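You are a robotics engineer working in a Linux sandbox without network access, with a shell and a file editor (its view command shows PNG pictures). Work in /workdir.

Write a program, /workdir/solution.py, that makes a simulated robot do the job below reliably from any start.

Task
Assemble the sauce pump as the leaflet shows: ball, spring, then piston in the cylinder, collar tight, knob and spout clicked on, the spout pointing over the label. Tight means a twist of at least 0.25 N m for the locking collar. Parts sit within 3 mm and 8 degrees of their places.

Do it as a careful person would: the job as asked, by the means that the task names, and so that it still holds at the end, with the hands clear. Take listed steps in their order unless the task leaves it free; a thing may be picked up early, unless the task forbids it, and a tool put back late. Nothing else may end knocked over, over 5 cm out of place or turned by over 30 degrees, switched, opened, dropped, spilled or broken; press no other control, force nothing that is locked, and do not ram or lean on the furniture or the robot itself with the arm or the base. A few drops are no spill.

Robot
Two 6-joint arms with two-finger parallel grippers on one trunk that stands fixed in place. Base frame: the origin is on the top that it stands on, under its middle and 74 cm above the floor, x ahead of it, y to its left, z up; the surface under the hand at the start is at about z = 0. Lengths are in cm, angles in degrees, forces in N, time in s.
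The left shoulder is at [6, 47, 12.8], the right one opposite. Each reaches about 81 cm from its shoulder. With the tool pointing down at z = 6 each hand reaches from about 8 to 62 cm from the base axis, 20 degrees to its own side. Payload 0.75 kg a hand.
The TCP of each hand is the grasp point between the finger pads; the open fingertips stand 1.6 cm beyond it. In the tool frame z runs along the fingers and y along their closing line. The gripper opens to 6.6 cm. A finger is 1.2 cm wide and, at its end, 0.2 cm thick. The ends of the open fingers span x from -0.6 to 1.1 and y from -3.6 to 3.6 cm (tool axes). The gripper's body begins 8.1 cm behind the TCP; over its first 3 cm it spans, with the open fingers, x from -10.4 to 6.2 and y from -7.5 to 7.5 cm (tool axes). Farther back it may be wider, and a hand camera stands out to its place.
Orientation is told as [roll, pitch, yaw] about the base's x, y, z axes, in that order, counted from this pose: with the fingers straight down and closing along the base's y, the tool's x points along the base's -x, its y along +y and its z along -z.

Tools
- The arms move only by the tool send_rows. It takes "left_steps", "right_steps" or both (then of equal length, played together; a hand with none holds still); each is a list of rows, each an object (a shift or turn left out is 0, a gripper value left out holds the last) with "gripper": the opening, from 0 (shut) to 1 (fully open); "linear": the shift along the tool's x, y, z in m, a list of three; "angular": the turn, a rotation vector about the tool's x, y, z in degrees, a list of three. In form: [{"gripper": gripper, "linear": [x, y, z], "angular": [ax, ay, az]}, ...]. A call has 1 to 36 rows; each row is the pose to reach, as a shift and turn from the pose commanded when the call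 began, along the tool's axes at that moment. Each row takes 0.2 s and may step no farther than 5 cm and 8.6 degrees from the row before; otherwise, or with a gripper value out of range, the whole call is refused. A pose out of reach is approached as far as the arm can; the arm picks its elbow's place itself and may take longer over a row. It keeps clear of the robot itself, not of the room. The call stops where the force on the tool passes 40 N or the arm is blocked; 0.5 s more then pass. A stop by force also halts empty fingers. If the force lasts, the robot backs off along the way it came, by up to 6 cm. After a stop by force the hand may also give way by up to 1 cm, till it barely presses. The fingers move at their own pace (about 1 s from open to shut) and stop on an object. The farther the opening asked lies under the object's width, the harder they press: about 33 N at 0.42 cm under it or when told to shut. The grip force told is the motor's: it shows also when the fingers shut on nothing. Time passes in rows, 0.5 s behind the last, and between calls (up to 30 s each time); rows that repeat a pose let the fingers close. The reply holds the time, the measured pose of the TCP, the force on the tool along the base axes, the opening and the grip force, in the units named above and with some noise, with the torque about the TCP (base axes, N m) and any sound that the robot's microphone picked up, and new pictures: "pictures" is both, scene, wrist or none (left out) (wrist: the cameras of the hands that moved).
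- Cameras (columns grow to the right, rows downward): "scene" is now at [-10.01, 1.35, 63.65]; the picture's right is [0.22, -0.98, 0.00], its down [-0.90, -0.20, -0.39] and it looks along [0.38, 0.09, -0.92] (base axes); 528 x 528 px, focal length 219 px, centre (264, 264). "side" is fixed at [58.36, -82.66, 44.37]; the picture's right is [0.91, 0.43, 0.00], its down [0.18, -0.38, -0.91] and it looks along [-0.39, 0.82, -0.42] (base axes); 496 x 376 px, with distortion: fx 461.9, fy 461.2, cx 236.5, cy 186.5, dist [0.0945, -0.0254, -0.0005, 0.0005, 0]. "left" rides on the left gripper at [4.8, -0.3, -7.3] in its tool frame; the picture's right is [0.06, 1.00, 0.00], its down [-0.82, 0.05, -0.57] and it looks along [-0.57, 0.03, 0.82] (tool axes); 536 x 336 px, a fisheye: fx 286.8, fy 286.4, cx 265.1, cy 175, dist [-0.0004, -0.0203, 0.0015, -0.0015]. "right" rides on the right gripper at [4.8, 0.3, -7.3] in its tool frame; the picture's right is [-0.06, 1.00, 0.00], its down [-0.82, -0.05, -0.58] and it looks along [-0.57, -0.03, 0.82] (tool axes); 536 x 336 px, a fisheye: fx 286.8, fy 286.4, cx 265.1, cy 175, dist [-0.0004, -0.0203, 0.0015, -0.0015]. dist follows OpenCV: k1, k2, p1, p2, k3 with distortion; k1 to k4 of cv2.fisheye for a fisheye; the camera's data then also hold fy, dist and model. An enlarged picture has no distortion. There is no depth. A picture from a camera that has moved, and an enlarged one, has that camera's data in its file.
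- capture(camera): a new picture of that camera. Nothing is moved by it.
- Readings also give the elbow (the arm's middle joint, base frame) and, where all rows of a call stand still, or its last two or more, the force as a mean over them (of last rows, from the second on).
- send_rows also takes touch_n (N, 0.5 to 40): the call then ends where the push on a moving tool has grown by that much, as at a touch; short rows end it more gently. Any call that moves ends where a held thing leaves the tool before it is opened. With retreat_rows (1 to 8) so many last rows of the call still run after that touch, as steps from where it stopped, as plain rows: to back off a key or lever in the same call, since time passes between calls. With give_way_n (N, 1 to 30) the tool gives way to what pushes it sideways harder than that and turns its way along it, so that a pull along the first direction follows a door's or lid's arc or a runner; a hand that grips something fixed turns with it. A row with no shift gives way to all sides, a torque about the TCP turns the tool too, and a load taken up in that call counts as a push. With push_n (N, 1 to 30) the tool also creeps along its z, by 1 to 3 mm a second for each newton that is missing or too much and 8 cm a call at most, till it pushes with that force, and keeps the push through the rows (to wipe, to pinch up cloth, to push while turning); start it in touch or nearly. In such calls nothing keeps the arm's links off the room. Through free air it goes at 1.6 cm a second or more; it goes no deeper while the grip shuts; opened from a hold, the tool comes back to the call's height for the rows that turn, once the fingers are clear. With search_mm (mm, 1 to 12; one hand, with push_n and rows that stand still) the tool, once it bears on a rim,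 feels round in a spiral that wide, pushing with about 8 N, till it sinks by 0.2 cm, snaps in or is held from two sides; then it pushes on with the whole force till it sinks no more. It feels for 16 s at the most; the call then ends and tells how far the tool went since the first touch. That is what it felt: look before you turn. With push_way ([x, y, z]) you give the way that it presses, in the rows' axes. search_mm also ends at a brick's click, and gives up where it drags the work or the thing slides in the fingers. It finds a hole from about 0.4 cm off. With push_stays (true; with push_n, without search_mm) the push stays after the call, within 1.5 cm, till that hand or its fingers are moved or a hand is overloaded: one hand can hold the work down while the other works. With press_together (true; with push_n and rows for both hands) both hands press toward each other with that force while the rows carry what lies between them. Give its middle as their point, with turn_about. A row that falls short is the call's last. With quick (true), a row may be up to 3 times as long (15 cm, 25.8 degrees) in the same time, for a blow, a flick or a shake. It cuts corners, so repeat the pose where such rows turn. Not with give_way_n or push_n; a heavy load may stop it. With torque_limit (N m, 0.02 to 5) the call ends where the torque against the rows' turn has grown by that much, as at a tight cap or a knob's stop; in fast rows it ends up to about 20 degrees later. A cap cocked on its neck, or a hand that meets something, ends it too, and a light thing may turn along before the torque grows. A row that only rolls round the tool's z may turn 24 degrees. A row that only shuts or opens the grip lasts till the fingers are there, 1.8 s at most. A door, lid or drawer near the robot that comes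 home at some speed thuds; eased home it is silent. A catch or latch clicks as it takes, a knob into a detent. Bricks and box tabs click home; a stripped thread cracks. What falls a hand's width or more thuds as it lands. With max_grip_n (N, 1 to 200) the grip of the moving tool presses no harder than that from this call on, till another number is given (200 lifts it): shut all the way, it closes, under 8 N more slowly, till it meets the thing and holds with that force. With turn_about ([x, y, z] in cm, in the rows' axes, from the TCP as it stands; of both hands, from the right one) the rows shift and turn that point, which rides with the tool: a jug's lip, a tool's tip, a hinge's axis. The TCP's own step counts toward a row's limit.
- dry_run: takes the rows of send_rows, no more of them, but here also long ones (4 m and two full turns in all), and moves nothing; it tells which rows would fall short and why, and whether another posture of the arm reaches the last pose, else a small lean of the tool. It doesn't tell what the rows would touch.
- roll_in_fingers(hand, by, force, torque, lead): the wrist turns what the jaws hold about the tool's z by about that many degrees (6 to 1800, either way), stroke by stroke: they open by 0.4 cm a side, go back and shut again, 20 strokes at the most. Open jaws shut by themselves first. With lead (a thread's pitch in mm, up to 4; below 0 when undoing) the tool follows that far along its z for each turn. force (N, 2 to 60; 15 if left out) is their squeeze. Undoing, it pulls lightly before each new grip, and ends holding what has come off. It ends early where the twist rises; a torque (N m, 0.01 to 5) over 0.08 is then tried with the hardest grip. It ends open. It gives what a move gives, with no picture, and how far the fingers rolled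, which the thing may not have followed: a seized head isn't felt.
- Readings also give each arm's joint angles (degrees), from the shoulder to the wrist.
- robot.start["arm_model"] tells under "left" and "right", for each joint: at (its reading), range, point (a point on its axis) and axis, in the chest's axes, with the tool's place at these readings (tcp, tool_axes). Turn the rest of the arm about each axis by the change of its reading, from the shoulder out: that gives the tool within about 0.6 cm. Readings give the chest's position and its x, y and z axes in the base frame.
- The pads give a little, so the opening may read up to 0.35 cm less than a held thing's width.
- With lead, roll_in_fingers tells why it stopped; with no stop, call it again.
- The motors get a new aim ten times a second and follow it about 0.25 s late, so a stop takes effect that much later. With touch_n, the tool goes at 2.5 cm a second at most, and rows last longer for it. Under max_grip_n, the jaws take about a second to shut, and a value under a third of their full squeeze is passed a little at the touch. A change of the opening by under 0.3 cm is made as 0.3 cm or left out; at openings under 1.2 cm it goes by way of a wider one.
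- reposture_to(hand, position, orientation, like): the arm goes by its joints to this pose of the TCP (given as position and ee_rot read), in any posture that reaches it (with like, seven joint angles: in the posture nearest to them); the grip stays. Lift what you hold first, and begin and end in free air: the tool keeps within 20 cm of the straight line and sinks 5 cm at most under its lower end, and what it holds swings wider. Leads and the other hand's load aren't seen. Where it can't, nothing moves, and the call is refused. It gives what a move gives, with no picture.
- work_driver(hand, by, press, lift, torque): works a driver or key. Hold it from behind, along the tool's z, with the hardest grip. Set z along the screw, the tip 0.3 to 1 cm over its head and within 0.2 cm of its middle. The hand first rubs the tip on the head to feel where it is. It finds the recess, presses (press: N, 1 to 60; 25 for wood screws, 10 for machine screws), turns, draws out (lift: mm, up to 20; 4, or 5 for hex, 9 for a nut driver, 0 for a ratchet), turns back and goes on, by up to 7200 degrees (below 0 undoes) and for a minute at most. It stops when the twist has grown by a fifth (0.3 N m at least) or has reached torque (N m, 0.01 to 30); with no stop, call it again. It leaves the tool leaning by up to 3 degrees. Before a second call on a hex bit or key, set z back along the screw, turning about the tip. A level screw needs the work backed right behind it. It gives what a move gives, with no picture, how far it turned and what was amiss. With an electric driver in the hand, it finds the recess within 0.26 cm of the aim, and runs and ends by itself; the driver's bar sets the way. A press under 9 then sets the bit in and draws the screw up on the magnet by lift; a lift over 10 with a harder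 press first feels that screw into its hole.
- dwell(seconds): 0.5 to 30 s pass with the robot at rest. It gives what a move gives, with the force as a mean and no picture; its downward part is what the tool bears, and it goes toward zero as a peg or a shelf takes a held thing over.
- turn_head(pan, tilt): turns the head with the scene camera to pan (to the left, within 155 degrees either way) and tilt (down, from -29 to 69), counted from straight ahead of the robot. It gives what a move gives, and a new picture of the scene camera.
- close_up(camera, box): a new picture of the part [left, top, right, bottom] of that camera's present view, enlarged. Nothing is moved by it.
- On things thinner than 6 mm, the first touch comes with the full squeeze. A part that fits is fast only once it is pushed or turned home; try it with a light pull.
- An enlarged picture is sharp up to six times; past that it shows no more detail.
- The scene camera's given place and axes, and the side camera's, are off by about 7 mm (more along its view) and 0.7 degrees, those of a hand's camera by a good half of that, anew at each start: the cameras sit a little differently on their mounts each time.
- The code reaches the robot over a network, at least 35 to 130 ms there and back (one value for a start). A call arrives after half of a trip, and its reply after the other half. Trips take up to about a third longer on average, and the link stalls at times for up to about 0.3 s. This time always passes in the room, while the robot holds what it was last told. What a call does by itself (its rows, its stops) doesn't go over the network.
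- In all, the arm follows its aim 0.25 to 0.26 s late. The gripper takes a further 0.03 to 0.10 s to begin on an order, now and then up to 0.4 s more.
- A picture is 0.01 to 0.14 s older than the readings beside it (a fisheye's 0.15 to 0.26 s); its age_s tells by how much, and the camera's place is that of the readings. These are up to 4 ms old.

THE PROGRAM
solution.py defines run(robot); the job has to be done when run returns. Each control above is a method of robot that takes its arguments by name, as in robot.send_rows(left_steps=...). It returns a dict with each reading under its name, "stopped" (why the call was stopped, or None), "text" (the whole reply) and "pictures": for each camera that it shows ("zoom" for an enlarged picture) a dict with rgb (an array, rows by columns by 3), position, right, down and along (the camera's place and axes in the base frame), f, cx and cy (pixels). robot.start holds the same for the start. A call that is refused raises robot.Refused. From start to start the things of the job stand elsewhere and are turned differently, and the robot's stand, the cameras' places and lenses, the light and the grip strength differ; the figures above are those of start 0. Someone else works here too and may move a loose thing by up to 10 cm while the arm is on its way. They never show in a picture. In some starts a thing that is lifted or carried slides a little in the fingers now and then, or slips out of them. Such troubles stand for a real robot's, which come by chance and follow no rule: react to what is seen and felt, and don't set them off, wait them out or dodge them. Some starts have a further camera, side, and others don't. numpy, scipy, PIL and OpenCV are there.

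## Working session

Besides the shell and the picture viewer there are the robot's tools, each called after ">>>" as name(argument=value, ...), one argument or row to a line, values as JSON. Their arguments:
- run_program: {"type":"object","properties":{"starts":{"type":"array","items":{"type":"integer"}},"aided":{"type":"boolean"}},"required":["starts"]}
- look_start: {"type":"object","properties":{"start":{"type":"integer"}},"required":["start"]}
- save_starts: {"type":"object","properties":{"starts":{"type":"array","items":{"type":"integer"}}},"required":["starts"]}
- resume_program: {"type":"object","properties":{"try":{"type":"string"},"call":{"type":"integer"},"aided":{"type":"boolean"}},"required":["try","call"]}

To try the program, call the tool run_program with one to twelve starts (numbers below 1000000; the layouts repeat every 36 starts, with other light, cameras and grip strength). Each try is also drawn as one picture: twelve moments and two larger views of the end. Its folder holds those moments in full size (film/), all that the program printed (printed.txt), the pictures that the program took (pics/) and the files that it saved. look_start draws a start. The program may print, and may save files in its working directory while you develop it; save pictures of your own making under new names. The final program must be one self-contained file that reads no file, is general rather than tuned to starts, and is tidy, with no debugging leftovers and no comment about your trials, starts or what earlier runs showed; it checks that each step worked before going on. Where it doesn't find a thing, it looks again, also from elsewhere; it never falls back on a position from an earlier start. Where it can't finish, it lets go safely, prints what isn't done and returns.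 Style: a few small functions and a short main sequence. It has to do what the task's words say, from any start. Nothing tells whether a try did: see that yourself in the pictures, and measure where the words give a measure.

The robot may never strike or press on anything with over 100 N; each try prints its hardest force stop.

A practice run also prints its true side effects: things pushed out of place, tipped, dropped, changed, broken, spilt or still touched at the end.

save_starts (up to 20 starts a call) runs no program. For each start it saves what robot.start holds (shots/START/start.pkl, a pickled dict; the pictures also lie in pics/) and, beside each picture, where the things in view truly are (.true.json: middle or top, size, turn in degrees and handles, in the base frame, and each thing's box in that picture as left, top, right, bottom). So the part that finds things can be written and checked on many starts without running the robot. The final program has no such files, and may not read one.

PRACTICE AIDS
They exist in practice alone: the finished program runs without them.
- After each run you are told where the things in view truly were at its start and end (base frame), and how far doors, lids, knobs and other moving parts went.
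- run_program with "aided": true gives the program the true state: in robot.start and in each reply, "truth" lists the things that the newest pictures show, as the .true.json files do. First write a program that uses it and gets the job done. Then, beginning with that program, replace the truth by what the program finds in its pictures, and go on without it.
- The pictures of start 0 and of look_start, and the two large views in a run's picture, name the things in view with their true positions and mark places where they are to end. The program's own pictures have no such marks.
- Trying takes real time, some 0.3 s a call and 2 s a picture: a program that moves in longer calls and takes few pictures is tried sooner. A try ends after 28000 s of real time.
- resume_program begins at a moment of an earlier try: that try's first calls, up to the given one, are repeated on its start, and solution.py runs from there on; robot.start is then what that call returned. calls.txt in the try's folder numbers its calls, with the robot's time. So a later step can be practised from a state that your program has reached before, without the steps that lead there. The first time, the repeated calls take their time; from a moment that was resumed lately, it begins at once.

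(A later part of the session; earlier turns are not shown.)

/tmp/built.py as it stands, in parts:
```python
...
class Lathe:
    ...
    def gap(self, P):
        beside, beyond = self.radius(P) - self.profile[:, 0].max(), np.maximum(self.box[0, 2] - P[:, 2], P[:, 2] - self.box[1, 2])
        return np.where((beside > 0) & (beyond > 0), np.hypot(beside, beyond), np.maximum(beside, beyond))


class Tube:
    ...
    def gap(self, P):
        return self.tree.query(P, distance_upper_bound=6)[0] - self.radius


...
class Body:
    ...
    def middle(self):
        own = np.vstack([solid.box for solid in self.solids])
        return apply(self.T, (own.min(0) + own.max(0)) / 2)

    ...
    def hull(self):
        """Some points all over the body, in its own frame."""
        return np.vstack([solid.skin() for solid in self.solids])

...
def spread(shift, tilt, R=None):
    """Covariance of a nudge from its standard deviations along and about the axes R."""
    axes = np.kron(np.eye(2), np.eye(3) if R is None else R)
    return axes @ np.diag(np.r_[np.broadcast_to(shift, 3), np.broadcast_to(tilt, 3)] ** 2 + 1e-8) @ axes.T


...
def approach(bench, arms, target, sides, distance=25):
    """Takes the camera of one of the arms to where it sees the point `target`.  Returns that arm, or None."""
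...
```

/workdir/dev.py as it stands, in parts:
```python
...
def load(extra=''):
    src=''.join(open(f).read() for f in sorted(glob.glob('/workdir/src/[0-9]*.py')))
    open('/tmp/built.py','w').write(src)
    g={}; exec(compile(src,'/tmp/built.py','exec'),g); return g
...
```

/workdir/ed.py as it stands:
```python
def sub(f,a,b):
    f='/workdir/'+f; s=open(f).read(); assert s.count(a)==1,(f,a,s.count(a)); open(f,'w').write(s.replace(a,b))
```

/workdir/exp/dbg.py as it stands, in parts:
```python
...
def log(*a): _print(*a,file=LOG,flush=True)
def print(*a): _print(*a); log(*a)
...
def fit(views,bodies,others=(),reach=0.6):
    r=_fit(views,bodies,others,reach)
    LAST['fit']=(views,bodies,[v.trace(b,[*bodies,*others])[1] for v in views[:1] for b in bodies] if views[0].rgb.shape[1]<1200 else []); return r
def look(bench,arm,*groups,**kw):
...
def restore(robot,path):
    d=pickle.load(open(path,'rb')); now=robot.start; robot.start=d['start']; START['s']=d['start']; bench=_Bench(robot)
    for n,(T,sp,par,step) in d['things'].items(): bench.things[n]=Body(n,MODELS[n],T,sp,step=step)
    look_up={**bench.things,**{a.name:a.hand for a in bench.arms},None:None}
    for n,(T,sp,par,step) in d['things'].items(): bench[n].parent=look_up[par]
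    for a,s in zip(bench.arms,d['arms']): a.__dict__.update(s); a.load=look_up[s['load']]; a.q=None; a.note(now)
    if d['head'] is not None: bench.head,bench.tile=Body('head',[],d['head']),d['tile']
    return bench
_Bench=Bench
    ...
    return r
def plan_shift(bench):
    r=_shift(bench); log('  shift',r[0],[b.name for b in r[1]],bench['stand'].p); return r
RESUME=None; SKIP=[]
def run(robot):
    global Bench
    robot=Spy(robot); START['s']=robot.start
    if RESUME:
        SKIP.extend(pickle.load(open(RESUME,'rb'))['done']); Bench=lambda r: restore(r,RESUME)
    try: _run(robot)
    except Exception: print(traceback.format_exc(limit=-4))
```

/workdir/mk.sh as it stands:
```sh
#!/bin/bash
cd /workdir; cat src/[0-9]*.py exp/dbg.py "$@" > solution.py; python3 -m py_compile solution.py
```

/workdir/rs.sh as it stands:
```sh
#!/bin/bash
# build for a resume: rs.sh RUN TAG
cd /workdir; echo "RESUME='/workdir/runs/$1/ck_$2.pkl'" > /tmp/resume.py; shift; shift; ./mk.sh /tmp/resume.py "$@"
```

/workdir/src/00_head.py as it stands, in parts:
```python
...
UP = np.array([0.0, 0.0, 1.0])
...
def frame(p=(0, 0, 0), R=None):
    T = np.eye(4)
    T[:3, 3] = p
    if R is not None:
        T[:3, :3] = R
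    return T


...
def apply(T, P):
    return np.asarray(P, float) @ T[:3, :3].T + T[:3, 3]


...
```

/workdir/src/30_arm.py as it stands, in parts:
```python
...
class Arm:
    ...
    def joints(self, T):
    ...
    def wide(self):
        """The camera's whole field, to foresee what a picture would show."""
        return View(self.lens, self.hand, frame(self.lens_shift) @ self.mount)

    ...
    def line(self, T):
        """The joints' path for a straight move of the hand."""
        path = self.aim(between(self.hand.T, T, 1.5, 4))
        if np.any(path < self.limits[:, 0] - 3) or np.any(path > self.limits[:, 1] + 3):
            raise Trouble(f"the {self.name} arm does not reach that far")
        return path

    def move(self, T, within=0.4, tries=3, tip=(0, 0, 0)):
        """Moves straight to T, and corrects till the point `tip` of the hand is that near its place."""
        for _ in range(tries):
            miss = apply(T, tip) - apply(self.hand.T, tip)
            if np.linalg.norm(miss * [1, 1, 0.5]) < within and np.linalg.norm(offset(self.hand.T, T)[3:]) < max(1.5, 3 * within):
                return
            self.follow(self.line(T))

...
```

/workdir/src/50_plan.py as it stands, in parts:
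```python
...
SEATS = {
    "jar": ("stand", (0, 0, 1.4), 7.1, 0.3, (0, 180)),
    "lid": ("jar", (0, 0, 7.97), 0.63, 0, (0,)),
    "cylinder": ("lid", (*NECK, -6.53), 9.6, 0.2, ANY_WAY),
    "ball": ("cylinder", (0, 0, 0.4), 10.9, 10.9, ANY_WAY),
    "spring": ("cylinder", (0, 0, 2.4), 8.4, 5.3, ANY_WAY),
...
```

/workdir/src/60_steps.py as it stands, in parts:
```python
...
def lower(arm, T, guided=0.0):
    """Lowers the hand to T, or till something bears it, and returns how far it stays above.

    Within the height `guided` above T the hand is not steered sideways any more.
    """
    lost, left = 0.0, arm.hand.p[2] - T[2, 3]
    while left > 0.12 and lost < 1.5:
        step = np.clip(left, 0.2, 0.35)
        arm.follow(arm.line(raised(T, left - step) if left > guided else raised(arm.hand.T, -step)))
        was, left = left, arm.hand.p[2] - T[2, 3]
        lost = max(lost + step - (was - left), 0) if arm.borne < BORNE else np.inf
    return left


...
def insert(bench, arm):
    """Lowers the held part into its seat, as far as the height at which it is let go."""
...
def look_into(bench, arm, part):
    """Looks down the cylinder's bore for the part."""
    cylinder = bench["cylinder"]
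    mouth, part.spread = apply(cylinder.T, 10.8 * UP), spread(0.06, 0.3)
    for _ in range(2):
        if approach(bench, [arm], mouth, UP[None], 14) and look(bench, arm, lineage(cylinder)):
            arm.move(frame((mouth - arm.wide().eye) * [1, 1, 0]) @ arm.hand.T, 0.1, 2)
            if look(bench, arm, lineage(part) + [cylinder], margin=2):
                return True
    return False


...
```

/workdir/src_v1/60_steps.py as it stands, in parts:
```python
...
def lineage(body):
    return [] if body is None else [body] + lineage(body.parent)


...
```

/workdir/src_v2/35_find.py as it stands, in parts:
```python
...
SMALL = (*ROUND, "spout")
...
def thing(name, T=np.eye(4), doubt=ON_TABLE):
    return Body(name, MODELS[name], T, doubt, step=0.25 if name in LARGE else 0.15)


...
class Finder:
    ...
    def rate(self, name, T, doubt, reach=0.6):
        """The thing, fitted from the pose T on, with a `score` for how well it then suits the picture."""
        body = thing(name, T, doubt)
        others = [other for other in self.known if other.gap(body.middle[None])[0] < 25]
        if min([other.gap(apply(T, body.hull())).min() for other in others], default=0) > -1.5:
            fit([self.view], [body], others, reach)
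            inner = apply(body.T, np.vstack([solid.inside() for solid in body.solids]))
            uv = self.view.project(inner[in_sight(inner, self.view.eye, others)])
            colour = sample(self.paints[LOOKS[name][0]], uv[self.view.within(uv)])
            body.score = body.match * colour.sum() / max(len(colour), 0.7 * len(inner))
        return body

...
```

View /workdir/v.png

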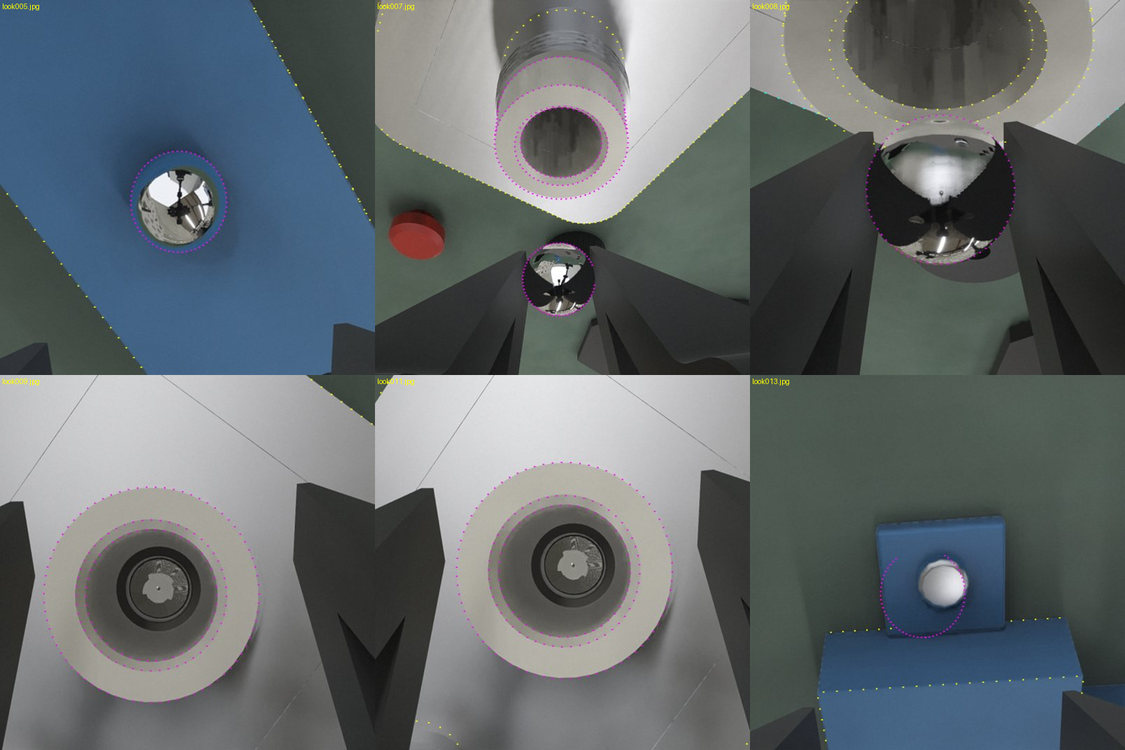

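```bash
cd /workdir; cat src/10_shapes.py; cat > /tmp/j.py <<'E'
import pickle,numpy as np
np.set_printoptions(precision=2,suppress=True,linewidth=220)
J=pickle.load(open('runs/031_start6/joints.pkl','rb'))
for j in J:
    if 23<=j['n']<=51 or 86<=j['n']<=107:
        print(j['n'],j['who'][:6].ljust(6),'want',(j['path'][-1]-j['q0'])[:5],'miss',(j['q']-j['path'][-1])[:5],'dway',(j['w']-j['w0'])[:3].astype(int),'tau',j['tau'][:3].round(1))
E
python3 /tmp/j.py
```

```text
# ---------------------------------------------------------------- shapes


class Lathe:
    """An (r, z) profile swept round a vertical axis, or round a rectangle of half sides `core`.

    `rims` are the profile's points that show as edges; `plain` tells whether its colour can be relied on.
    """
    CELL = 0.02

    def __init__(self, profile, at=(0, 0), core=(0, 0), rims=None, plain=True):
        self.profile, self.at, self.core = np.array(profile, float), np.r_[at, 0.0], np.r_[core, 0.0]
        self.plain = plain
        self.rims = [i for i in (range(len(profile)) if rims is None else rims) if profile[i][0] > 0]
        self.low = self.profile.min(0) - 0.1
        cells = np.rint((self.profile - self.low) / self.CELL).astype(np.int32)
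        grid = cv2.fillPoly(np.zeros(cells.max(0)[::-1] + 5, np.uint8), [cells], 1)
        if self.profile[:, 0].min() == 0:
            grid[:, :5] = grid[:, 6:7]
        self.grid = cv2.erode(grid, np.ones((3, 3), np.uint8)).astype(bool)
        half = self.core + np.array([1, 1, 0]) * self.profile[:, 0].max()
        self.box = self.at + np.array([-half + self.profile[:, 1].min() * UP, half + self.profile[:, 1].max() * UP])

    def ring(self, r, z, count):
        """Points evenly spread round the shape at one profile point, with their outward directions."""
        a = np.radians(np.concatenate([np.linspace(q, q + 90, 31) for q in range(0, 360, 90)] + [[360]]))
        corner = np.repeat([[1, 1, 0], [-1, 1, 0], [-1, -1, 0], [1, -1, 0], [1, 1, 0]], 31, 0)[:len(a)]
        P = self.at + corner * self.core + np.c_[r * np.cos(a), r * np.sin(a), np.full(len(a), z)]
        run = np.r_[0, np.cumsum(np.linalg.norm(np.diff(P, axis=0), axis=1) + 1e-9)]
        s = (np.arange(count) + 0.5) * run[-1] / count
        a = np.interp(s, run, a)
        return np.column_stack([np.interp(s, run, c) for c in P.T]), np.c_[np.cos(a), np.sin(a), 0 * a]

    def edges(self, eye, step):
        """Points and directions of the rims, and of the walls' outlines as seen from `eye`."""
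        for r, z in self.profile[self.rims]:
            P, out = self.ring(r, z, max(12, int((2 * np.pi * r + 4 * self.core.sum()) / step)))
            yield P, np.cross(UP, out)
        for (r, z), (r2, z2) in zip(self.profile, self.profile[1:]):
            if z2 - z < 0.35 or min(r, r2) == 0:
                continue
            P, out = self.ring(r, z, 360)
            facing = np.sum((out * (z2 - z) - UP * (r2 - r)) * (eye - P), 1) > 0
            share = (np.arange(n := max(2, int((z2 - z) / step))) + 0.5)[:, None] / n
            for i in np.flatnonzero(facing != np.roll(facing, 1)):
                along = out[i] * (r2 - r) + UP * (z2 - z)
                yield P[i] + share * along, np.tile(unit(along), (n, 1))

    def skin(self):
        """Points on the surface that span the shape."""
        return np.vstack([self.ring(r, z, 12 + int(4 * r + 3 * self.core.sum()))[0] for r, z in self.profile if r > 0])

    def inside(self):
        """Points that lie well within the shape's outline from any side."""
        heights = np.linspace(*self.box[:, 2], 7)[1:-1] if len(self.rims) > 1 else self.profile[self.rims, 1]
        radii = [max(self.profile[self.profile[:, 1] >= z - 0.01, 0].max() - 1, 0) for z in heights]
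        return np.vstack([self.ring(r, z, self.plain * 30 // len(heights))[0] for r, z in zip(radii, heights)])

    def radius(self, P):
        return np.linalg.norm(np.maximum(np.abs(P[:, :2] - self.at[:2]) - self.core[:2], 0), axis=1)

    def holds(self, P):
        i = np.clip(np.rint((np.c_[self.radius(P), P[:, 2]] - self.low) / self.CELL), 0, np.array(self.grid.shape[::-1]) - 1)
        return self.grid[i[:, 1].astype(int), i[:, 0].astype(int)]

    def gap(self, P):
        beside, beyond = self.radius(P) - self.profile[:, 0].max(), np.maximum(self.box[0, 2] - P[:, 2], P[:, 2] - self.box[1, 2])
        return np.where((beside > 0) & (beyond > 0), np.hypot(beside, beyond), np.maximum(beside, beyond))


class Tube:
    """A round tube along a path."""

    def __init__(self, path, radius):
        path = np.array(path, float)
        self.run = np.r_[0, np.cumsum(np.linalg.norm(np.diff(path, axis=0), axis=1))]
        self.path, self.radius = path, radius
        self.box = np.array([path.min(0) - radius, path.max(0) + radius])
        self.tree = cKDTree(self.points(0.05))

    def points(self, step):
        return np.column_stack([np.interp(np.arange(step / 2, self.run[-1], step), self.run, c) for c in self.path.T])

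    def edges(self, eye, step):
        P = self.points(step)
        along = unit(np.gradient(P, axis=0))
        side = np.cross(along, unit(eye - P))
        keep = np.linalg.norm(side, axis=1) > 0.4
        for sign in (1, -1):
            yield (P + sign * self.radius * unit(side))[keep], along[keep]

    def skin(self):
        return (self.points(0.4)[:, None] + self.radius * AXES).reshape(-1, 3)

    def inside(self):
        return self.points(0.25)

    def holds(self, P):
        return np.isfinite(self.tree.query(P, distance_upper_bound=0.9 * self.radius)[0])

    def gap(self, P):
        return self.tree.query(P, distance_upper_bound=6)[0] - self.radius


class Ball:
    """A ball that stands on the origin."""

    def __init__(self, radius):
        self.radius, self.box = radius, radius * np.array([[-1, -1, 0], [1, 1, 2]])

    def edges(self, eye, step):
        way = eye - self.radius * UP
        lean, first = self.radius / np.linalg.norm(way), unit(np.cross(way, [1, 0.01, 0]))
        a = np.arange(0, 2 * np.pi, step / self.radius / 2)[:, None]
        out = np.cos(a) * first + np.sin(a) * np.cross(unit(way), first)
        yield self.radius * (UP + lean * unit(way) + np.sqrt(1 - lean ** 2) * out), np.cross(unit(way), out)

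    def skin(self):
        return self.radius * (UP + AXES)

    def inside(self):
        return self.radius * (UP + 0.4 * AXES)

    def holds(self, P):
        return self.gap(P) < -0.04

    def gap(self, P):
        return np.linalg.norm(P - self.radius * UP, axis=1) - self.radius


class Block:
    """The convex hull of some corners, with the edges `lines` (pairs of corners) to fit."""

    def __init__(self, corners, lines=()):
        self.corners, self.lines = np.array(corners, float), lines
        self.planes = np.unique(ConvexHull(self.corners).equations.round(5), axis=0)
        self.box = np.array([self.corners.min(0), self.corners.max(0)])

    def edges(self, eye, step):
        for i, j in self.lines:
            along = self.corners[j] - self.corners[i]
            share = (np.arange(n := max(3, int(np.linalg.norm(along) / step))) + 0.5)[:, None] / n
            yield self.corners[i] + share * along, np.tile(unit(along), (n, 1))

    def skin(self):
        return self.corners

    def inside(self):
        return np.vstack([self.corners + share * (self.corners.mean(0) - self.corners) for share in (0.15, 0.5)])

    def holds(self, P):
        return self.gap(P) < -0.02

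    def gap(self, P):
        return (P @ self.planes[:, :3].T + self.planes[:, 3]).max(1)


def hides(solid, P, eye, step=0.08):
    """Which of the points P the solid hides from `eye` (all in the solid's frame)."""
    way = unit(eye - P) + 1e-9
    a, b = (solid.box[0] - P) / way, (solid.box[1] - P) / way
    near = np.maximum(np.minimum(a, b).max(1), 0.05)
    far = np.minimum(np.maximum(a, b).min(1), np.linalg.norm(eye - P, axis=1))
    step = max(step, np.ptp(solid.box, axis=0).min() / 100)
    counts = np.maximum(np.ceil((far - near) / step), 0).astype(int)
    ray = np.repeat(np.arange(len(P)), counts)
    depth = near[ray] + step * (np.arange(len(ray)) - np.repeat(np.cumsum(counts) - counts, counts))
    hidden = np.zeros(len(P), bool)
    hidden[ray[solid.holds(P[ray] + depth[:, None] * way[ray])]] = True
    return hidden

24 move   want [ 20.59   7.39 -11.45 -11.64  -6.66] miss [-0.02 -0.11  0.3  -0.13  0.3 ] dway [0 0 0] tau [0.8 2.  5.3]
25 move   want [ 0.01 -0.05  1.    0.33 -1.32] miss [ 0.05  0.17 -0.01 -0.24 -0.38] dway [0 0 2] tau [-0.5 -2.4 -2.8]
26 lower  want [-0.05 -0.31  1.15  0.43 -0.54] miss [ 0.11  0.26 -0.15 -0.09  0.11] dway [ 0 -2  0] tau [-1.1 -1.6 -4.3]
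27 lower  want [-0.11 -0.4   1.4   0.32 -1.14] miss [ 0.05  0.43 -0.72  0.08  0.76] dway [-2  0  0] tau [-1.1 -0.6 -4.2]
29 move   want [ 0.05 -0.58  1.53 -0.   -1.52] miss [-0.06  0.3   0.67  0.22 -0.39] dway [0 0 0] tau [-0.9  0.  -4.6]
30 move   want [ 0.06 -0.3  -0.66 -0.22  0.4 ] miss [-0.1  -0.24  0.63  0.02 -0.54] dway [ 2  0 -2] tau [-1.3  3.2  0.6]
31 move   want [ 0.1   0.24 -0.63 -0.02  0.54] miss [ 0.01 -0.26 -0.13 -0.16  0.05] dway [0 2 0] tau [1.1 2.5 4.4]
32 lower  want [-0.01  0.26  0.14  0.16 -0.05] miss [ 0.11 -0.41  0.15 -0.09 -0.16] dway [0 0 2] tau [-0.2  0.3  0.7]
33 lower  want [-0.11  0.41 -0.15  0.09  0.16] miss [ 0.09 -0.29 -0.41 -0.02  0.46] dway [-2  0 -2] tau [1.4 2.  5.4]
34 lower  want [-0.09  0.32  0.05 -0.05 -0.15] miss [ 0.01 -0.11 -0.2   0.11  0.24] dway [0 0 0] tau [0.6 0.1 2.5]
35 lower  want [-0.01  0.08  0.49 -0.05 -0.48] miss [-0.02 -0.03  0.18  0.14 -0.34] dway [0 0 2] tau [ 0.3 -1.8 -0.9]
36 lower  want [ 0.02 -0.04  0.64  0.02 -0.35] miss [-0.03  0.01  0.55 -0.02 -0.39] dway [0 0 0] tau [-0.3 -2.5 -2.6]
37 lower  want [ 0.03 -0.11  0.92  0.33 -0.88] miss [-0.02  0.15 -0.95 -0.26  0.89] dway [ 0 -2  0] tau [-0.2 -0.7 -2.5]
38 lower  want [ 0.02 -0.15  0.97  0.27 -0.91] miss [-0.    0.13 -0.04 -0.06  0.06] dway [0 0 0] tau [-0.6 -1.3 -3.7]
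39 lower  want [ 0.   -0.03  0.72  0.16 -0.64] miss [-0.02  0.09 -0.09 -0.01 -0.01] dway [0 0 0] tau [-1.3 -1.7 -4.1]
40 lower  want [ 0.   -0.02  0.7   0.17 -0.63] miss [ 0.02  0.01  0.15 -0.1  -0.11] dway [0 0 0] tau [-0.7 -1.3 -4.2]
41 lower  want [ 0.   -0.01  0.68  0.17 -0.63] miss [-0.01 -0.06 -0.03  0.04 -0.01] dway [0 0 0] tau [-0.7 -1.2 -3.7]
42 lower  want [ 0.   -0.    0.67  0.17 -0.62] miss [-0.02  0.02  0.25  0.09 -0.12] dway [0 0 0] tau [-1.  -1.1 -3.9]
43 lower  want [ 0.    0.01  0.65  0.18 -0.61] miss [ 0.01 -0.03 -0.26 -0.07  0.16] dway [0 0 0] tau [-0.4 -1.4 -3.9]
44 lower  want [ 0.    0.02  0.64  0.18 -0.61] miss [ 0.07 -0.06  0.04 -0.06 -0.15] dway [0 0 0] tau [-0.5 -1.3 -3.6]
45 lower  want [ 0.    0.03  0.63  0.19 -0.6 ] miss [-0.03 -0.02  0.13  0.09  0.05] dway [0 0 0] tau [-0.8 -1.  -3.7]
46 lower  want [ 0.    0.04  0.61  0.19 -0.59] miss [-0.02 -0.01 -0.2   0.03  0.13] dway [0 0 0] tau [-0.7 -1.5 -3.9]
47 lower  want [ 0.    0.04  0.6   0.19 -0.59] miss [ 0.01 -0.13  0.21  0.01 -0.21] dway [0 0 0] tau [-0.7 -1.2 -3.6]
48 lower  want [ 0.    0.05  0.59  0.2  -0.58] miss [-0.02  0.03 -0.15 -0.02  0.11] dway [0 0 0] tau [-0.4 -1.5 -3.7]
49 lower  want [ 0.    0.06  0.57  0.2  -0.58] miss [ 0.02 -0.06 -0.29 -0.04  0.25] dway [0 0 0] tau [-0.7 -1.  -2.8]
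50 lower  want [-0.    0.06  0.57  0.21 -0.58] miss [-0.   -0.    0.57  0.49 -0.6 ] dway [0 2 0] tau [-0.3 -2.1 -1.6]
51 lower  want [ 0.    0.08  0.54  0.22 -0.57] miss [-0.01  0.12 -0.28 -0.31  0.13] dway [0 0 0] tau [-0.3 -3.1 -2.4]
86 travel want [ 2.55 11.63 -9.48  1.98  1.77] miss [-0.04  0.04 -0.94  0.18  0.39] dway [0 0 0] tau [-1.  -0.2  0.8]
88 move   want [ 0.19  0.61  0.75 -0.37 -0.53] miss [-0.01 -0.23  0.58 -0.05 -0.1 ] dway [0 0 2] tau [-0.8 -2.4 -2.1]
89 lower  want [ 0.01  0.04  0.67  0.11 -0.94] miss [ 0.06  0.11 -0.24 -0.15  0.44] dway [0 0 0] tau [-0.5 -2.4 -1.5]
90 lower  want [-0.06 -0.23  1.19  0.2  -1.25] miss [ 0.09  0.32  0.64  0.06 -0.77] dway [ 0 -2  0] tau [-1.4 -2.2 -5.2]
92 move   want [-0.09 -0.84  1.37 -0.04 -0.78] miss [ 0.07  0.41 -0.09  0.09  0.3 ] dway [-2  0  0] tau [-0.6 -1.5 -5.5]
93 move   want [-0.07 -0.42  0.09 -0.09 -0.29] miss [ 0.02 -0.12  0.75 -0.01 -0.42] dway [0 0 0] tau [-0.1 -1.5 -5.9]
94 move   want [-0.02  0.12 -0.75  0.01  0.43] miss [-0.06 -0.05  0.01  0.07 -0.17] dway [ 0  2 -2] tau [0.6 3.8 4.9]
95 lower  want [ 0.06 -0.    0.61 -0.04 -0.38] miss [-0.05 -0.1  -0.4  -0.29  0.16] dway [0 0 2] tau [-0.1 -2.3 -3.2]
96 lower  want [ 0.05  0.1   0.45  0.3  -0.2 ] miss [-0.06 -0.1  -0.39 -0.03  0.3 ] dway [0 0 0] tau [-0.8 -1.3 -2.1]
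97 lower  want [ 0.06  0.1   0.46  0.04 -0.36] miss [-0.03 -0.05 -0.18  0.22  0.25] dway [2 0 0] tau [-1.  -2.7 -3.3]
98 lower  want [ 0.03  0.02  0.62 -0.2  -0.65] miss [ 0.05  0.09 -0.32 -0.18  0.35] dway [0 0 0] tau [-0.9 -2.6 -3.1]
99 lower  want [-0.05 -0.11  0.62  0.2  -0.62] miss [0.08 0.01 0.12 0.07 0.  ] dway [ 0 -2  0] tau [-1.1 -0.8 -3.3]
101 move   want [-1.03 -4.5  -0.84  0.08  5.44] miss [ 0.09  1.2  -0.67  0.22  0.61] dway [-2  0 -2] tau [0.5 4.  2.3]
102 travel want [-0.83  0.68  0.69  4.63 -2.94] miss [ 0.   -1.18  0.31  0.02 -0.36] dway [0 0 0] tau [-0.7  0.3 -1.6]
103 travel want [-0.47  1.57  0.09  2.63 -1.31] miss [-0.06 -0.36  0.06  0.17  0.04] dway [0 2 0] tau [1.3 2.2 4.9]
105 travel want [ 0.07 -0.07  0.46  0.05  0.08] miss [-0.09  0.04  0.08 -0.11  0.02] dway [ 2 -2  2] tau [-1.4 -2.1 -4.4]
107 move   want [-0.05  0.27 -0.47 -0.    0.21] miss [-0.04 -0.31  0.64  0.13 -0.37] dway [ 0  2 -2] tau [0.  0.6 1.8]
```

```bash
cd /workdir; cat > /tmp/j.py <<'E'
import pickle,numpy as np
import matplotlib; matplotlib.use('Agg'); import matplotlib.pyplot as plt
np.set_printoptions(precision=2,suppress=True,linewidth=220)
J=pickle.load(open('runs/031_start6/joints.pkl','rb'))
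S=np.array([0.15, 1.3, 0.5, 0.2, 0.0, 0.15])
X=[];Y=[];W=[];TT=[];Q=[]
for a,b in zip(J,J[1:]):
    if a['arm']==b['arm'] and b['n']-a['n']<=2 and np.abs(b['path'][-1]-b['q0']).max()<5:
        lag=b['path'][-1]+(b['w']-b['w0'])*S/2-b['q']
        X.append(b['tau']-a['tau']);Y.append(lag);W.append(b['q']-b['q0']);TT.append(b['tau']);Q.append(b['q'])
X,Y,W,TT,Q=map(np.array,(X,Y,W,TT,Q))
f,ax=plt.subplots(2,5,figsize=(18,7))
for k in range(5):
    ax[0,k].plot(X[:,k],Y[:,k],'.'); c=np.polyfit(X[:,k],Y[:,k],1); print(k,c,np.std(Y[:,k]),np.std(Y[:,k]-np.polyval(c,X[:,k])))
    ax[1,k].scatter(np.clip(W[:,k],-1.5,1.5),TT[:,k],c=Q[:,1],s=10)
plt.tight_layout();plt.savefig('v.png',dpi=75)
E
python3 /tmp/j.py
```

```text
Traceback (most recent call last):
  File "/tmp/j.py", line 2, in <module>
    import matplotlib; matplotlib.use('Agg'); import matplotlib.pyplot as plt
    ^^^^^^^^^^^^^^^^^
ModuleNotFoundError: No module named 'matplotlib'
```

View /workdir/v.png

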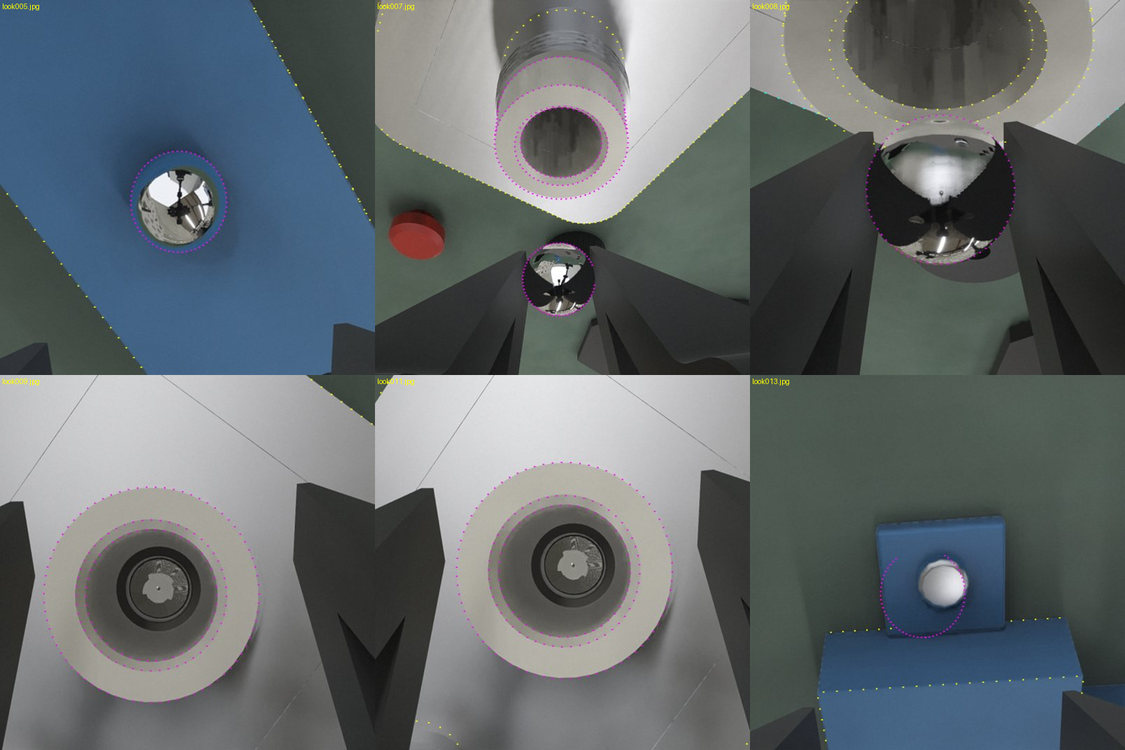

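```bash
cd /workdir; cat > sc.py <<'E'
import numpy as np, cv2
def sc(x,y,title='',c=None,S=260):
    im=np.full((S,S,3),255,np.uint8); lo=np.array([min(x),min(y)]); hi=np.array([max(x),max(y)]); hi=np.maximum(hi,lo+1e-6)
    f=lambda a,b:(int(15+(a-lo[0])/(hi[0]-lo[0])*(S-30)),int(S-15-(b-lo[1])/(hi[1]-lo[1])*(S-40)))
    cv2.line(im,f(0,lo[1]),f(0,hi[1]),(200,200,200));cv2.line(im,f(lo[0],0),f(hi[0],0),(200,200,200))
    for i,(a,b) in enumerate(zip(x,y)):
        t=0 if c is None else (c[i]-min(c))/(np.ptp(c)+1e-9); cv2.circle(im,f(a,b),2,(int(255*(1-t)),0,int(255*t)),-1)
    cv2.putText(im,f'{title} x[{lo[0]:.1f},{hi[0]:.1f}] y[{lo[1]:.1f},{hi[1]:.1f}]',(2,12),0,0.36,(0,0,0)); return im
def grid(rows): cv2.imwrite('/workdir/v.png',np.vstack([np.hstack(r) for r in rows]))
E
cat > /tmp/j.py <<'E'
import pickle,numpy as np,sys
sys.path.insert(0,'/workdir'); from sc import *
np.set_printoptions(precision=2,suppress=True,linewidth=220)
J=pickle.load(open('runs/031_start6/joints.pkl','rb'))
S=np.array([0.15, 1.3, 0.5, 0.2, 0.0, 0.15])
X=[];Y=[];W=[];TT=[];Q=[]
for a,b in zip(J,J[1:]):
    if a['arm']==b['arm'] and b['n']-a['n']<=2 and np.abs(b['path'][-1]-b['q0']).max()<5:
        lag=b['path'][-1]+(b['w']-b['w0'])*S/2-b['q']
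        X.append(b['tau']-a['tau']);Y.append(lag);W.append(b['q']-b['q0']);TT.append(b['tau']);Q.append(b['q'])
X,Y,W,TT,Q=map(np.array,(X,Y,W,TT,Q))
for k in range(5): c=np.polyfit(X[:,k],Y[:,k],1); print(k,c,np.std(Y[:,k]),np.std(Y[:,k]-np.polyval(c,X[:,k])))
grid([[sc(X[:,k],Y[:,k],f'dtau,lag {k}') for k in range(5)],[sc(np.clip(W[:,k],-1.5,1.5),TT[:,k],'dq,tau',Q[:,1]) for k in range(5)]])
E
python3 /tmp/j.py
```

```text
0 [-0.05  0.01] 0.11137129532434498 0.10624514165358674
1 [-0.   -0.02] 0.5375792074538637 0.5375791537659881
2 [-0.07 -0.01] 0.36024628404879516 0.30856924549756537
3 [ 0.06 -0.01] 0.17383328752029054 0.17327267563402074
4 [-0.01 -0.03] 0.28208200950890044 0.28165764062167453
```

View /workdir/v.png

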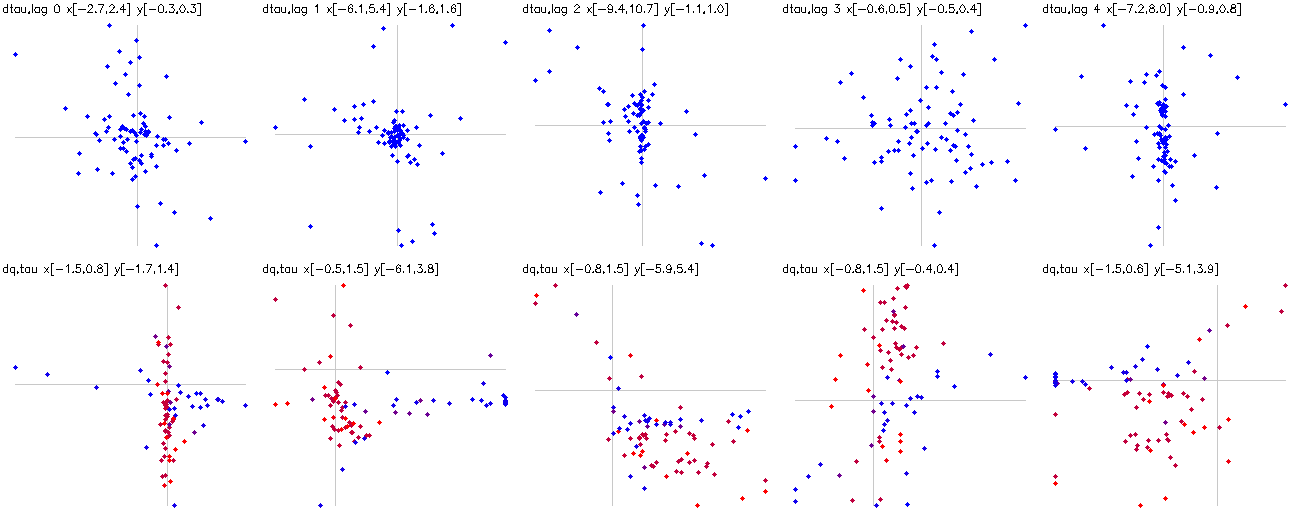

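```bash
cd /workdir; cat ed.py; cat > /tmp/e.py <<'E'
import sys; sys.path.insert(0,'/workdir')
from ed import sub
sub('src/60_steps.py','''    while left > 0.12 and lost < 1.5:''','''    while left > 0.12 and lost < 1.25:''')
sub('src/60_steps.py','''max(lost + step - (was - left), 0)''','''max(0.85 * lost + step - (was - left), 0)''')
sub('src/60_steps.py','''    for _ in range(2):
        if approach(bench, [arm], mouth, UP[None], 14) and look(bench, arm, lineage(cylinder)):
            arm.move(frame((mouth - arm.wide().eye) * [1, 1, 0]) @ arm.hand.T, 0.1, 2)
            if look(bench, arm, lineage(part) + [cylinder], margin=2):
                return True
    return False
''','''    for _ in range(3 * bool(approach(bench, [arm], mouth, UP[None], 14))):
        view = look(bench, arm, lineage(cylinder), margin=0.3)
        if view:
            fit([view], [part], [cylinder], 0.15)
            if part.match > 0.5 and part.seen > 25:
                return True
        arm.move(frame((apply(cylinder.T, 24.8 * UP) - arm.wide().eye) * [1, 1, 0]) @ arm.hand.T, 0.1, 2)
    return False
''')
sub('src/60_steps.py','''mouth, part.spread = apply(cylinder.T, 10.8 * UP), spread(0.06, 0.3)''','''mouth, part.spread = apply(cylinder.T, 10.8 * UP), spread(0.1, 0.3)''')
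sub('src/35_find.py','''        if min([other.gap(apply(T, body.hull())).min() for other in others], default=0) > -1.5:''','''        if all(other.gap(apply(T, body.hull())).min() > -1.5 and other.gap(body.middle[None])[0] > 0.4 for other in others if name in SMALL):''')
sub('exp/dbg.py','''Bench=lambda r: restore(r,RESUME)''','''Bench=type('B',(),{'__new__':lambda c,r: restore(r,RESUME),'rest':_Bench.rest})''')
E
python3 /tmp/e.py; grep -n "explain\|known" src/35_find.py | head -20
```

```text
def sub(f,a,b):
    f='/workdir/'+f; s=open(f).read(); assert s.count(a)==1,(f,a,s.count(a)); open(f,'w').write(s.replace(a,b))
41:    def __init__(self, view, known):
42:        self.view, self.known, self.maps = view, [], {}
55:        for body in known:
56:            self.explain(body)
58:    def explain(self, body):
59:        """Takes a known body's colour out of the search."""
60:        self.known.append(body)
107:        others = [other for other in self.known if other.gap(body.middle[None])[0] < 25]
```

```bash
cd /workdir; cat > /tmp/e.py <<'E'
import sys; sys.path.insert(0,'/workdir')
from ed import sub
sub('src/35_find.py','''        if all(other.gap(apply(T, body.hull())).min() > -1.5 and other.gap(body.middle[None])[0] > 0.4 for other in others if name in SMALL):''','''        probe, least = (body.middle[None], 0.4) if name == "ball" else (apply(T, body.hull()), -1.5)
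        if all(other.gap(probe).min() > least for other in others):''')
sub('exp/dbg.py','''def plan_shift(bench):''','''_into=look_into
def look_into(bench,arm,part):
    r=_into(bench,arm,part); log('  look_into',part.name,r,round(part.match,2),part.seen,part.local[:3,3]-SEATS[part.name][1]); return r
def plan_shift(bench):''')
E
python3 /tmp/e.py; cat > /tmp/x.py <<'E'
_put=put_in
def put_in(bench,name):
    if name in('ball','spring'):
        b=thing(name,frame(SEATS[name][1])); b.parent=bench['cylinder']; log('EMPTY TEST'); look_into(bench,bench.arms[0],b)
    _put(bench,name)
E
./rs.sh 031_start6 put_in_cylinder /tmp/x.py; sed -n 1,3p runs/031_start6/calls.txt; grep -c . runs/031_start6/calls.txt; sed -n 209,213p runs/031_start6/calls.txt | cut -c1-150
```

```text
1 3.6 s send_rows
2 7.2 s send_rows
3 10.2 s send_rows
422
209 334.6 s send_rows
210 336.9 s send_rows
211 337.0 s close_up
212 339.9 s send_rows
213 343.3 s send_rows
```

>>> resume_program(
  try="031_start6",
  call=211,
  aided=true,
)

```text
start 6: the program ran to its end; ended at 1056 s after 414 calls; force stops 0; side effects: none; picture: runs/032_start6/film.png
truly, at the start (base frame, cm): sauce pump stand middle [23.2, 9.7, 4.3], turned -24.0 degrees; sauce jar middle [40.4, 6.9, 4.3], turned 79.0 degrees; pump lid middle [46.9, 33.5, 1.6], turned -100.0 degrees; pump cylinder middle [39.3, -36.8, 5.4], turned -51.0 degrees; valve ball middle [28.5, -18.0, 2.8], turned -90.0 degrees; pump spring middle [7.2, -31.7, 2.4], turned 41.0 degrees; pump piston middle [39.0, -22.6, 3.9], turned 95.0 degrees; locking collar middle [19.8, 32.0, 1.4], turned -36.0 degrees; plunger knob middle [32.2, 29.8, 1.4], turned -16.0 degrees; pump spout middle [35.2, -27.8, 0.9], turned -144.0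 degrees; leaflet middle [55.7, -25.4, 13.3], turned -95.0 degrees
truly, at the end (base frame, cm): sauce pump stand middle [23.2, 9.7, 4.3], turned -24.0 degrees; sauce jar middle [23.2, 9.8, 5.7], turned -24.0 degrees; pump lid middle [23.3, 9.9, 10.9], turned -25.0 degrees; pump cylinder middle [24.1, 11.5, 8.2], turned 78.0 degrees; valve ball middle [24.1, 11.5, 4.0], turned -52.0 degrees; pump spring middle [24.1, 11.5, 7.6], turned -59.0 degrees; pump piston middle [39.0, -22.6, 3.9], turned 95.0 degrees; locking collar middle [19.8, 32.0, 1.4], turned -36.0 degrees; plunger knob middle [32.2, 29.8, 1.4], turned -16.0 degrees; pump spout middle [35.2, -27.8, 0.9], turned -144.0 degrees
Trouble: the ball or the cylinder is not to be seen.
Trouble: the spring has fallen on the table.
Trouble: the spring is not where it was.
Trouble: the spring is not where it was.
Trouble: the spring is not where it was.
Trouble: the spring is not where it was.
Trouble: the spring is not where it was.
Not done: fitting the spring, fitting the piston, fitting the collar, tightening the collar, fitting the knob, fitting the spout.
```

```bash
cd /workdir; grep -v "^    #" runs/032_start6/log.txt | cut -c1-260 | head -70
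```

```text
EMPTY TEST
 look0 #9 look_into l ok hand[-0.11 -0.1   0.27 -0.41 -0.03 -0.04] cylinder:0.67/173[-0.09  0.11  0.04]t0/0
  look_into ball True 0.82 68 [ 0.   -0.01  0.05]
  pick ball right seat cost 6.1 w1.6 lean 0 [ 52.  23. 101.   0.  55.  -9.]
 look1 #17 close_on r ok hand[ 0.06  0.06 -0.01  0.03 -0.21  0.03] ball:0.78/68[-0.11  0.37  0.02]t0/0 rack:0.99/52
 look2 #20 close_on r ok hand[-0.    0.04 -0.07 -0.04  0.11  0.01] ball:0.79/68[-0.06  0.27  0.02]t0/0 rack:0.97/8
 look3 #30 insert r FAIL hand[ 0.02  0.09 -0.03 -0.    0.   -0.  ] cylinder:0.72/222[-0.07  0.16  0.05]t0/0 lid:0.73/92[-0.08  0.2   0.03]t0/0 ball:0.34/55[ 0.02  0.38 -0.  ]t25/25
Traceback (most recent call last):
  File "solution.py", line 1914, in put_in
    _put(bench,name)
    ~~~~^^^^^^^^^^^^
  File "solution.py", line 1674, in put_in
    insert(bench, arm)
    ~~~~~~^^^^^^^^^^^^
  File "solution.py", line 1616, in insert
    raise Trouble(f"the {part.name} or the {guide.name} is not to be seen")
<run_path>.Trouble: the ball or the cylinder is not to be seen

Trouble: the ball or the cylinder is not to be seen.
  survey # 49 leaflet:0.91 rack:0.79 stand:0.00[-0.   0.2 -0. ] knob:0.73[ 0.  0. -0.] collar:0.65[0.1 0.  0. ] spring:0.61[-0.   0.4 -0.1] piston:0.61[-0.2  0.2  0. ] spout:0.61[-0.1  0.3 -0.1]
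EMPTY TEST
 look4 #53 look_into l ok hand[-0.04  0.07  0.22  0.19 -0.11  0.02] cylinder:0.67/173[-0.14  0.2   0.04]t0/0
  look_into ball True 0.82 68 [ 0.01 -0.01  0.05]
 look5 #62 insert r ok hand[ 0.09  0.03 -0.14 -0.23 -0.08  0.  ] cylinder:0.72/221[-0.12  0.34  0.05]t0/0 lid:0.69/100[-0.12  0.44  0.03]t0/0 ball:0.81/62[-0.06  0.34 -0.04]t25/25
 look6 #72 insert r ok hand[0.01 0.08 0.   0.02 0.04 0.  ] ball:0.84/66[-0.06  0.36  0.05]t25/25 cylinder:0.70/94[-0.07  0.32  0.04]t0/0 lid:0.96/17[-0.08  0.44  0.03]t0/0
 look7 #83 look_into r ok hand[-0.02  0.19  0.08  0.36 -0.03 -0.05] cylinder:0.67/173[-0.06  0.14  0.04]t0/0
  look_into ball True 0.79 68 [-0.    0.    0.02]
== put_in_ball True call 83 pics 16 clock 485.9 cpu 7 ball[24.0, 11.4, 4.0]y-61.0t39
EMPTY TEST
 look8 #92 look_into l ok hand[-0.08  0.1   0.19  0.3   0.05  0.03] cylinder:0.67/173[-0.28  0.18  0.03]t0/0
 look9 #95 look_into l ok hand[-0.02 -0.05  0.02 -0.15 -0.44  0.01] cylinder:0.67/173[-0.04  0.31  0.03]t0/0
 look10 #98 look_into l ok hand[-0.06  0.02  0.03  0.02  0.05 -0.01] cylinder:0.67/173[-0.03  0.33  0.02]t0/0
  look_into spring False 0.32 74 [ 0.01 -0.01 -0.07]
  pick spring right seat cost 6.3 w1.94 lean 30 [  58.    0.  135.   22.   69. -150.]
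 look11 #108 close_on r ok hand[ 0.08  0.03 -0.11 -0.2  -0.38  0.02] spring:0.62/155[-0.11  0.26 -0.14]t0/0
 look12 #110 close_on r ok hand[-0.05  0.11 -0.04  0.03 -0.19  0.01] spring:0.59/155[-0.11  0.28 -0.15]t0/0
 look13 #121 insert r ok hand[ 0.04  0.17  0.04  0.12  0.14 -0.11] cylinder:0.68/179[-0.02  0.31  0.01]t0/0 lid:0.89/85[-0.03  0.39  0.01]t0/0 stand:0.83/8[-0.04  0.36 -0.06]t0/0 spring:0.53/154[-0.1   0.46  0.23]t2/0
 look14 #126 insert r ok hand[ 0.07  0.03 -0.15 -0.23  0.06  0.03] spring:0.49/151[-0.17  0.55  0.19]t0/1 cylinder:0.72/148[-0.03  0.33  0.  ]t0/0 lid:0.97/44[-0.03  0.45  0.01]t0/0
 look15 #150 look_into r ok hand[-0.2   0.06  0.01 -0.12  0.66 -0.17] cylinder:0.68/173[-0.24 -0.01  0.  ]t1/0
 look16 #153 look_into r ok hand[-0.05  0.07 -0.01  0.    0.01  0.01] cylinder:0.70/173[-0.22 -0.01  0.  ]t1/0
 look17 #155 look_into r ok hand[-0.06  0.06 -0.03  0.03 -0.02 -0.  ] cylinder:0.68/173[-0.25 -0.02 -0.  ]t1/0
  look_into spring False 0.44 74 [ 0.    0.   -0.03]
  survey # 168 leaflet:0.92 rack:0.80 stand:0.00[-0.1  0.2 -0.1] knob:0.73[ 0.  0. -0.] collar:0.66[0.1 0.  0. ] piston:0.62[-0.2  0.2  0. ] spout:0.60[-0.1  0.3 -0.1] spring:0.39[  3.  -17.2  -4.9]
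Traceback (most recent call last):
  File "solution.py", line 1879, in wrapped
    try: step(b,*a)
         ~~~~^^^^^^
  File "solution.py", line 1914, in put_in
    _put(bench,name)
    ~~~~^^^^^^^^^^^^
  File "solution.py", line 1685, in put_in
    raise Trouble(f"the {name} has fallen on the table")
<run_path>.Trouble: the spring has fallen on the table

Trouble: the spring has fallen on the table.
  survey # 184 leaflet:0.91 rack:0.80 stand:0.00[-0.1  0.2 -0.1] knob:0.73[ 0.  0. -0.] collar:0.66[ 0.1  0.  -0. ] piston:0.63[-0.2  0.2  0. ] spout:0.60[-0.1  0.3 -0.1] spring:0.39[  2.9 -17.2  -4.9]
EMPTY TEST
 look18 #188 look_into l ok hand[-0.2  -0.01  0.09  0.08  0.47  0.05] cylinder:0.70/173[-0.26  0.16 -0.01]t1/0
 look19 #191 look_into l ok hand[-0.09 -0.    0.04 -0.06  0.04 -0.01] cylinder:0.70/173[-0.22  0.21 -0.02]t1/0
 look20 #192 look_into l ok hand[-0.02  0.01  0.01  0.02  0.04 -0.01] cylinder:0.70/173[-0.22  0.21 -0.02]t1/0
  look_into spring False 0.46 74 [0.01 0.   0.01]
  pick spring right hand cost 16.1 w1.94 lean 14 [62. 47. 62.  4. 84. 29.]
 look21 #202 close_on r FAIL hand[ 0.02  0.04 -0.02 -0.    0.   -0.  ] spring:0.20/121[  2.95 -17.21  -4.91]t148/0 rack:0.83/61
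Traceback (most recent call last):
  File "solution.py", line 1549, in pick
    take(bench, arm, part, grip)
    ~~~~^^^^^^^^^^^^^^^^^^^^^^^^
  File "solution.py", line 1478, in take
    close_on(bench, arm, part, grip, FORCES.get(part.name, 200))
    ~~~~~~~~^^^^^^^^^^^^^^^^^^^^^^^^^^^^^^^^^^^^^^^^^^^^^^^^^^^^
```

```bash
cd /workdir; cat > raw.py <<'E'
import sys,pickle,cv2,numpy as np
# raw.py run cols scale k1 k2 ... : the raw pictures of looks
run,cols,scale=sys.argv[1],int(sys.argv[2]),float(sys.argv[3]); ims=[]
for k in sys.argv[4:]:
    if k[-1]=='o': im=cv2.imread(f'runs/{run}/look{int(k[:-1]):03d}.jpg')
    else: im=cv2.imdecode(pickle.load(open(f'runs/{run}/look{int(k):03d}.pkl','rb'))['pic']['rgb'],1)[...,::-1].copy()
    im=cv2.resize(im,None,fx=536*scale/im.shape[1],fy=536*scale/im.shape[1],interpolation=cv2.INTER_AREA); cv2.putText(im,k,(3,14),0,0.5,(0,255,255))
    c=np.zeros((int(536*scale)+1,int(536*scale)+1,3),np.uint8); c[:im.shape[0],:im.shape[1]]=im[:c.shape[0],:c.shape[1]]; ims.append(c)
while len(ims)%cols: ims.append(0*ims[0])
cv2.imwrite('v.png',np.vstack([np.hstack(ims[i:i+cols]) for i in range(0,len(ims),cols)]))
E
python3 raw.py 032_start6 3 0.75 0 7 16 3o 14o 21o
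```

```text
(no output)
```

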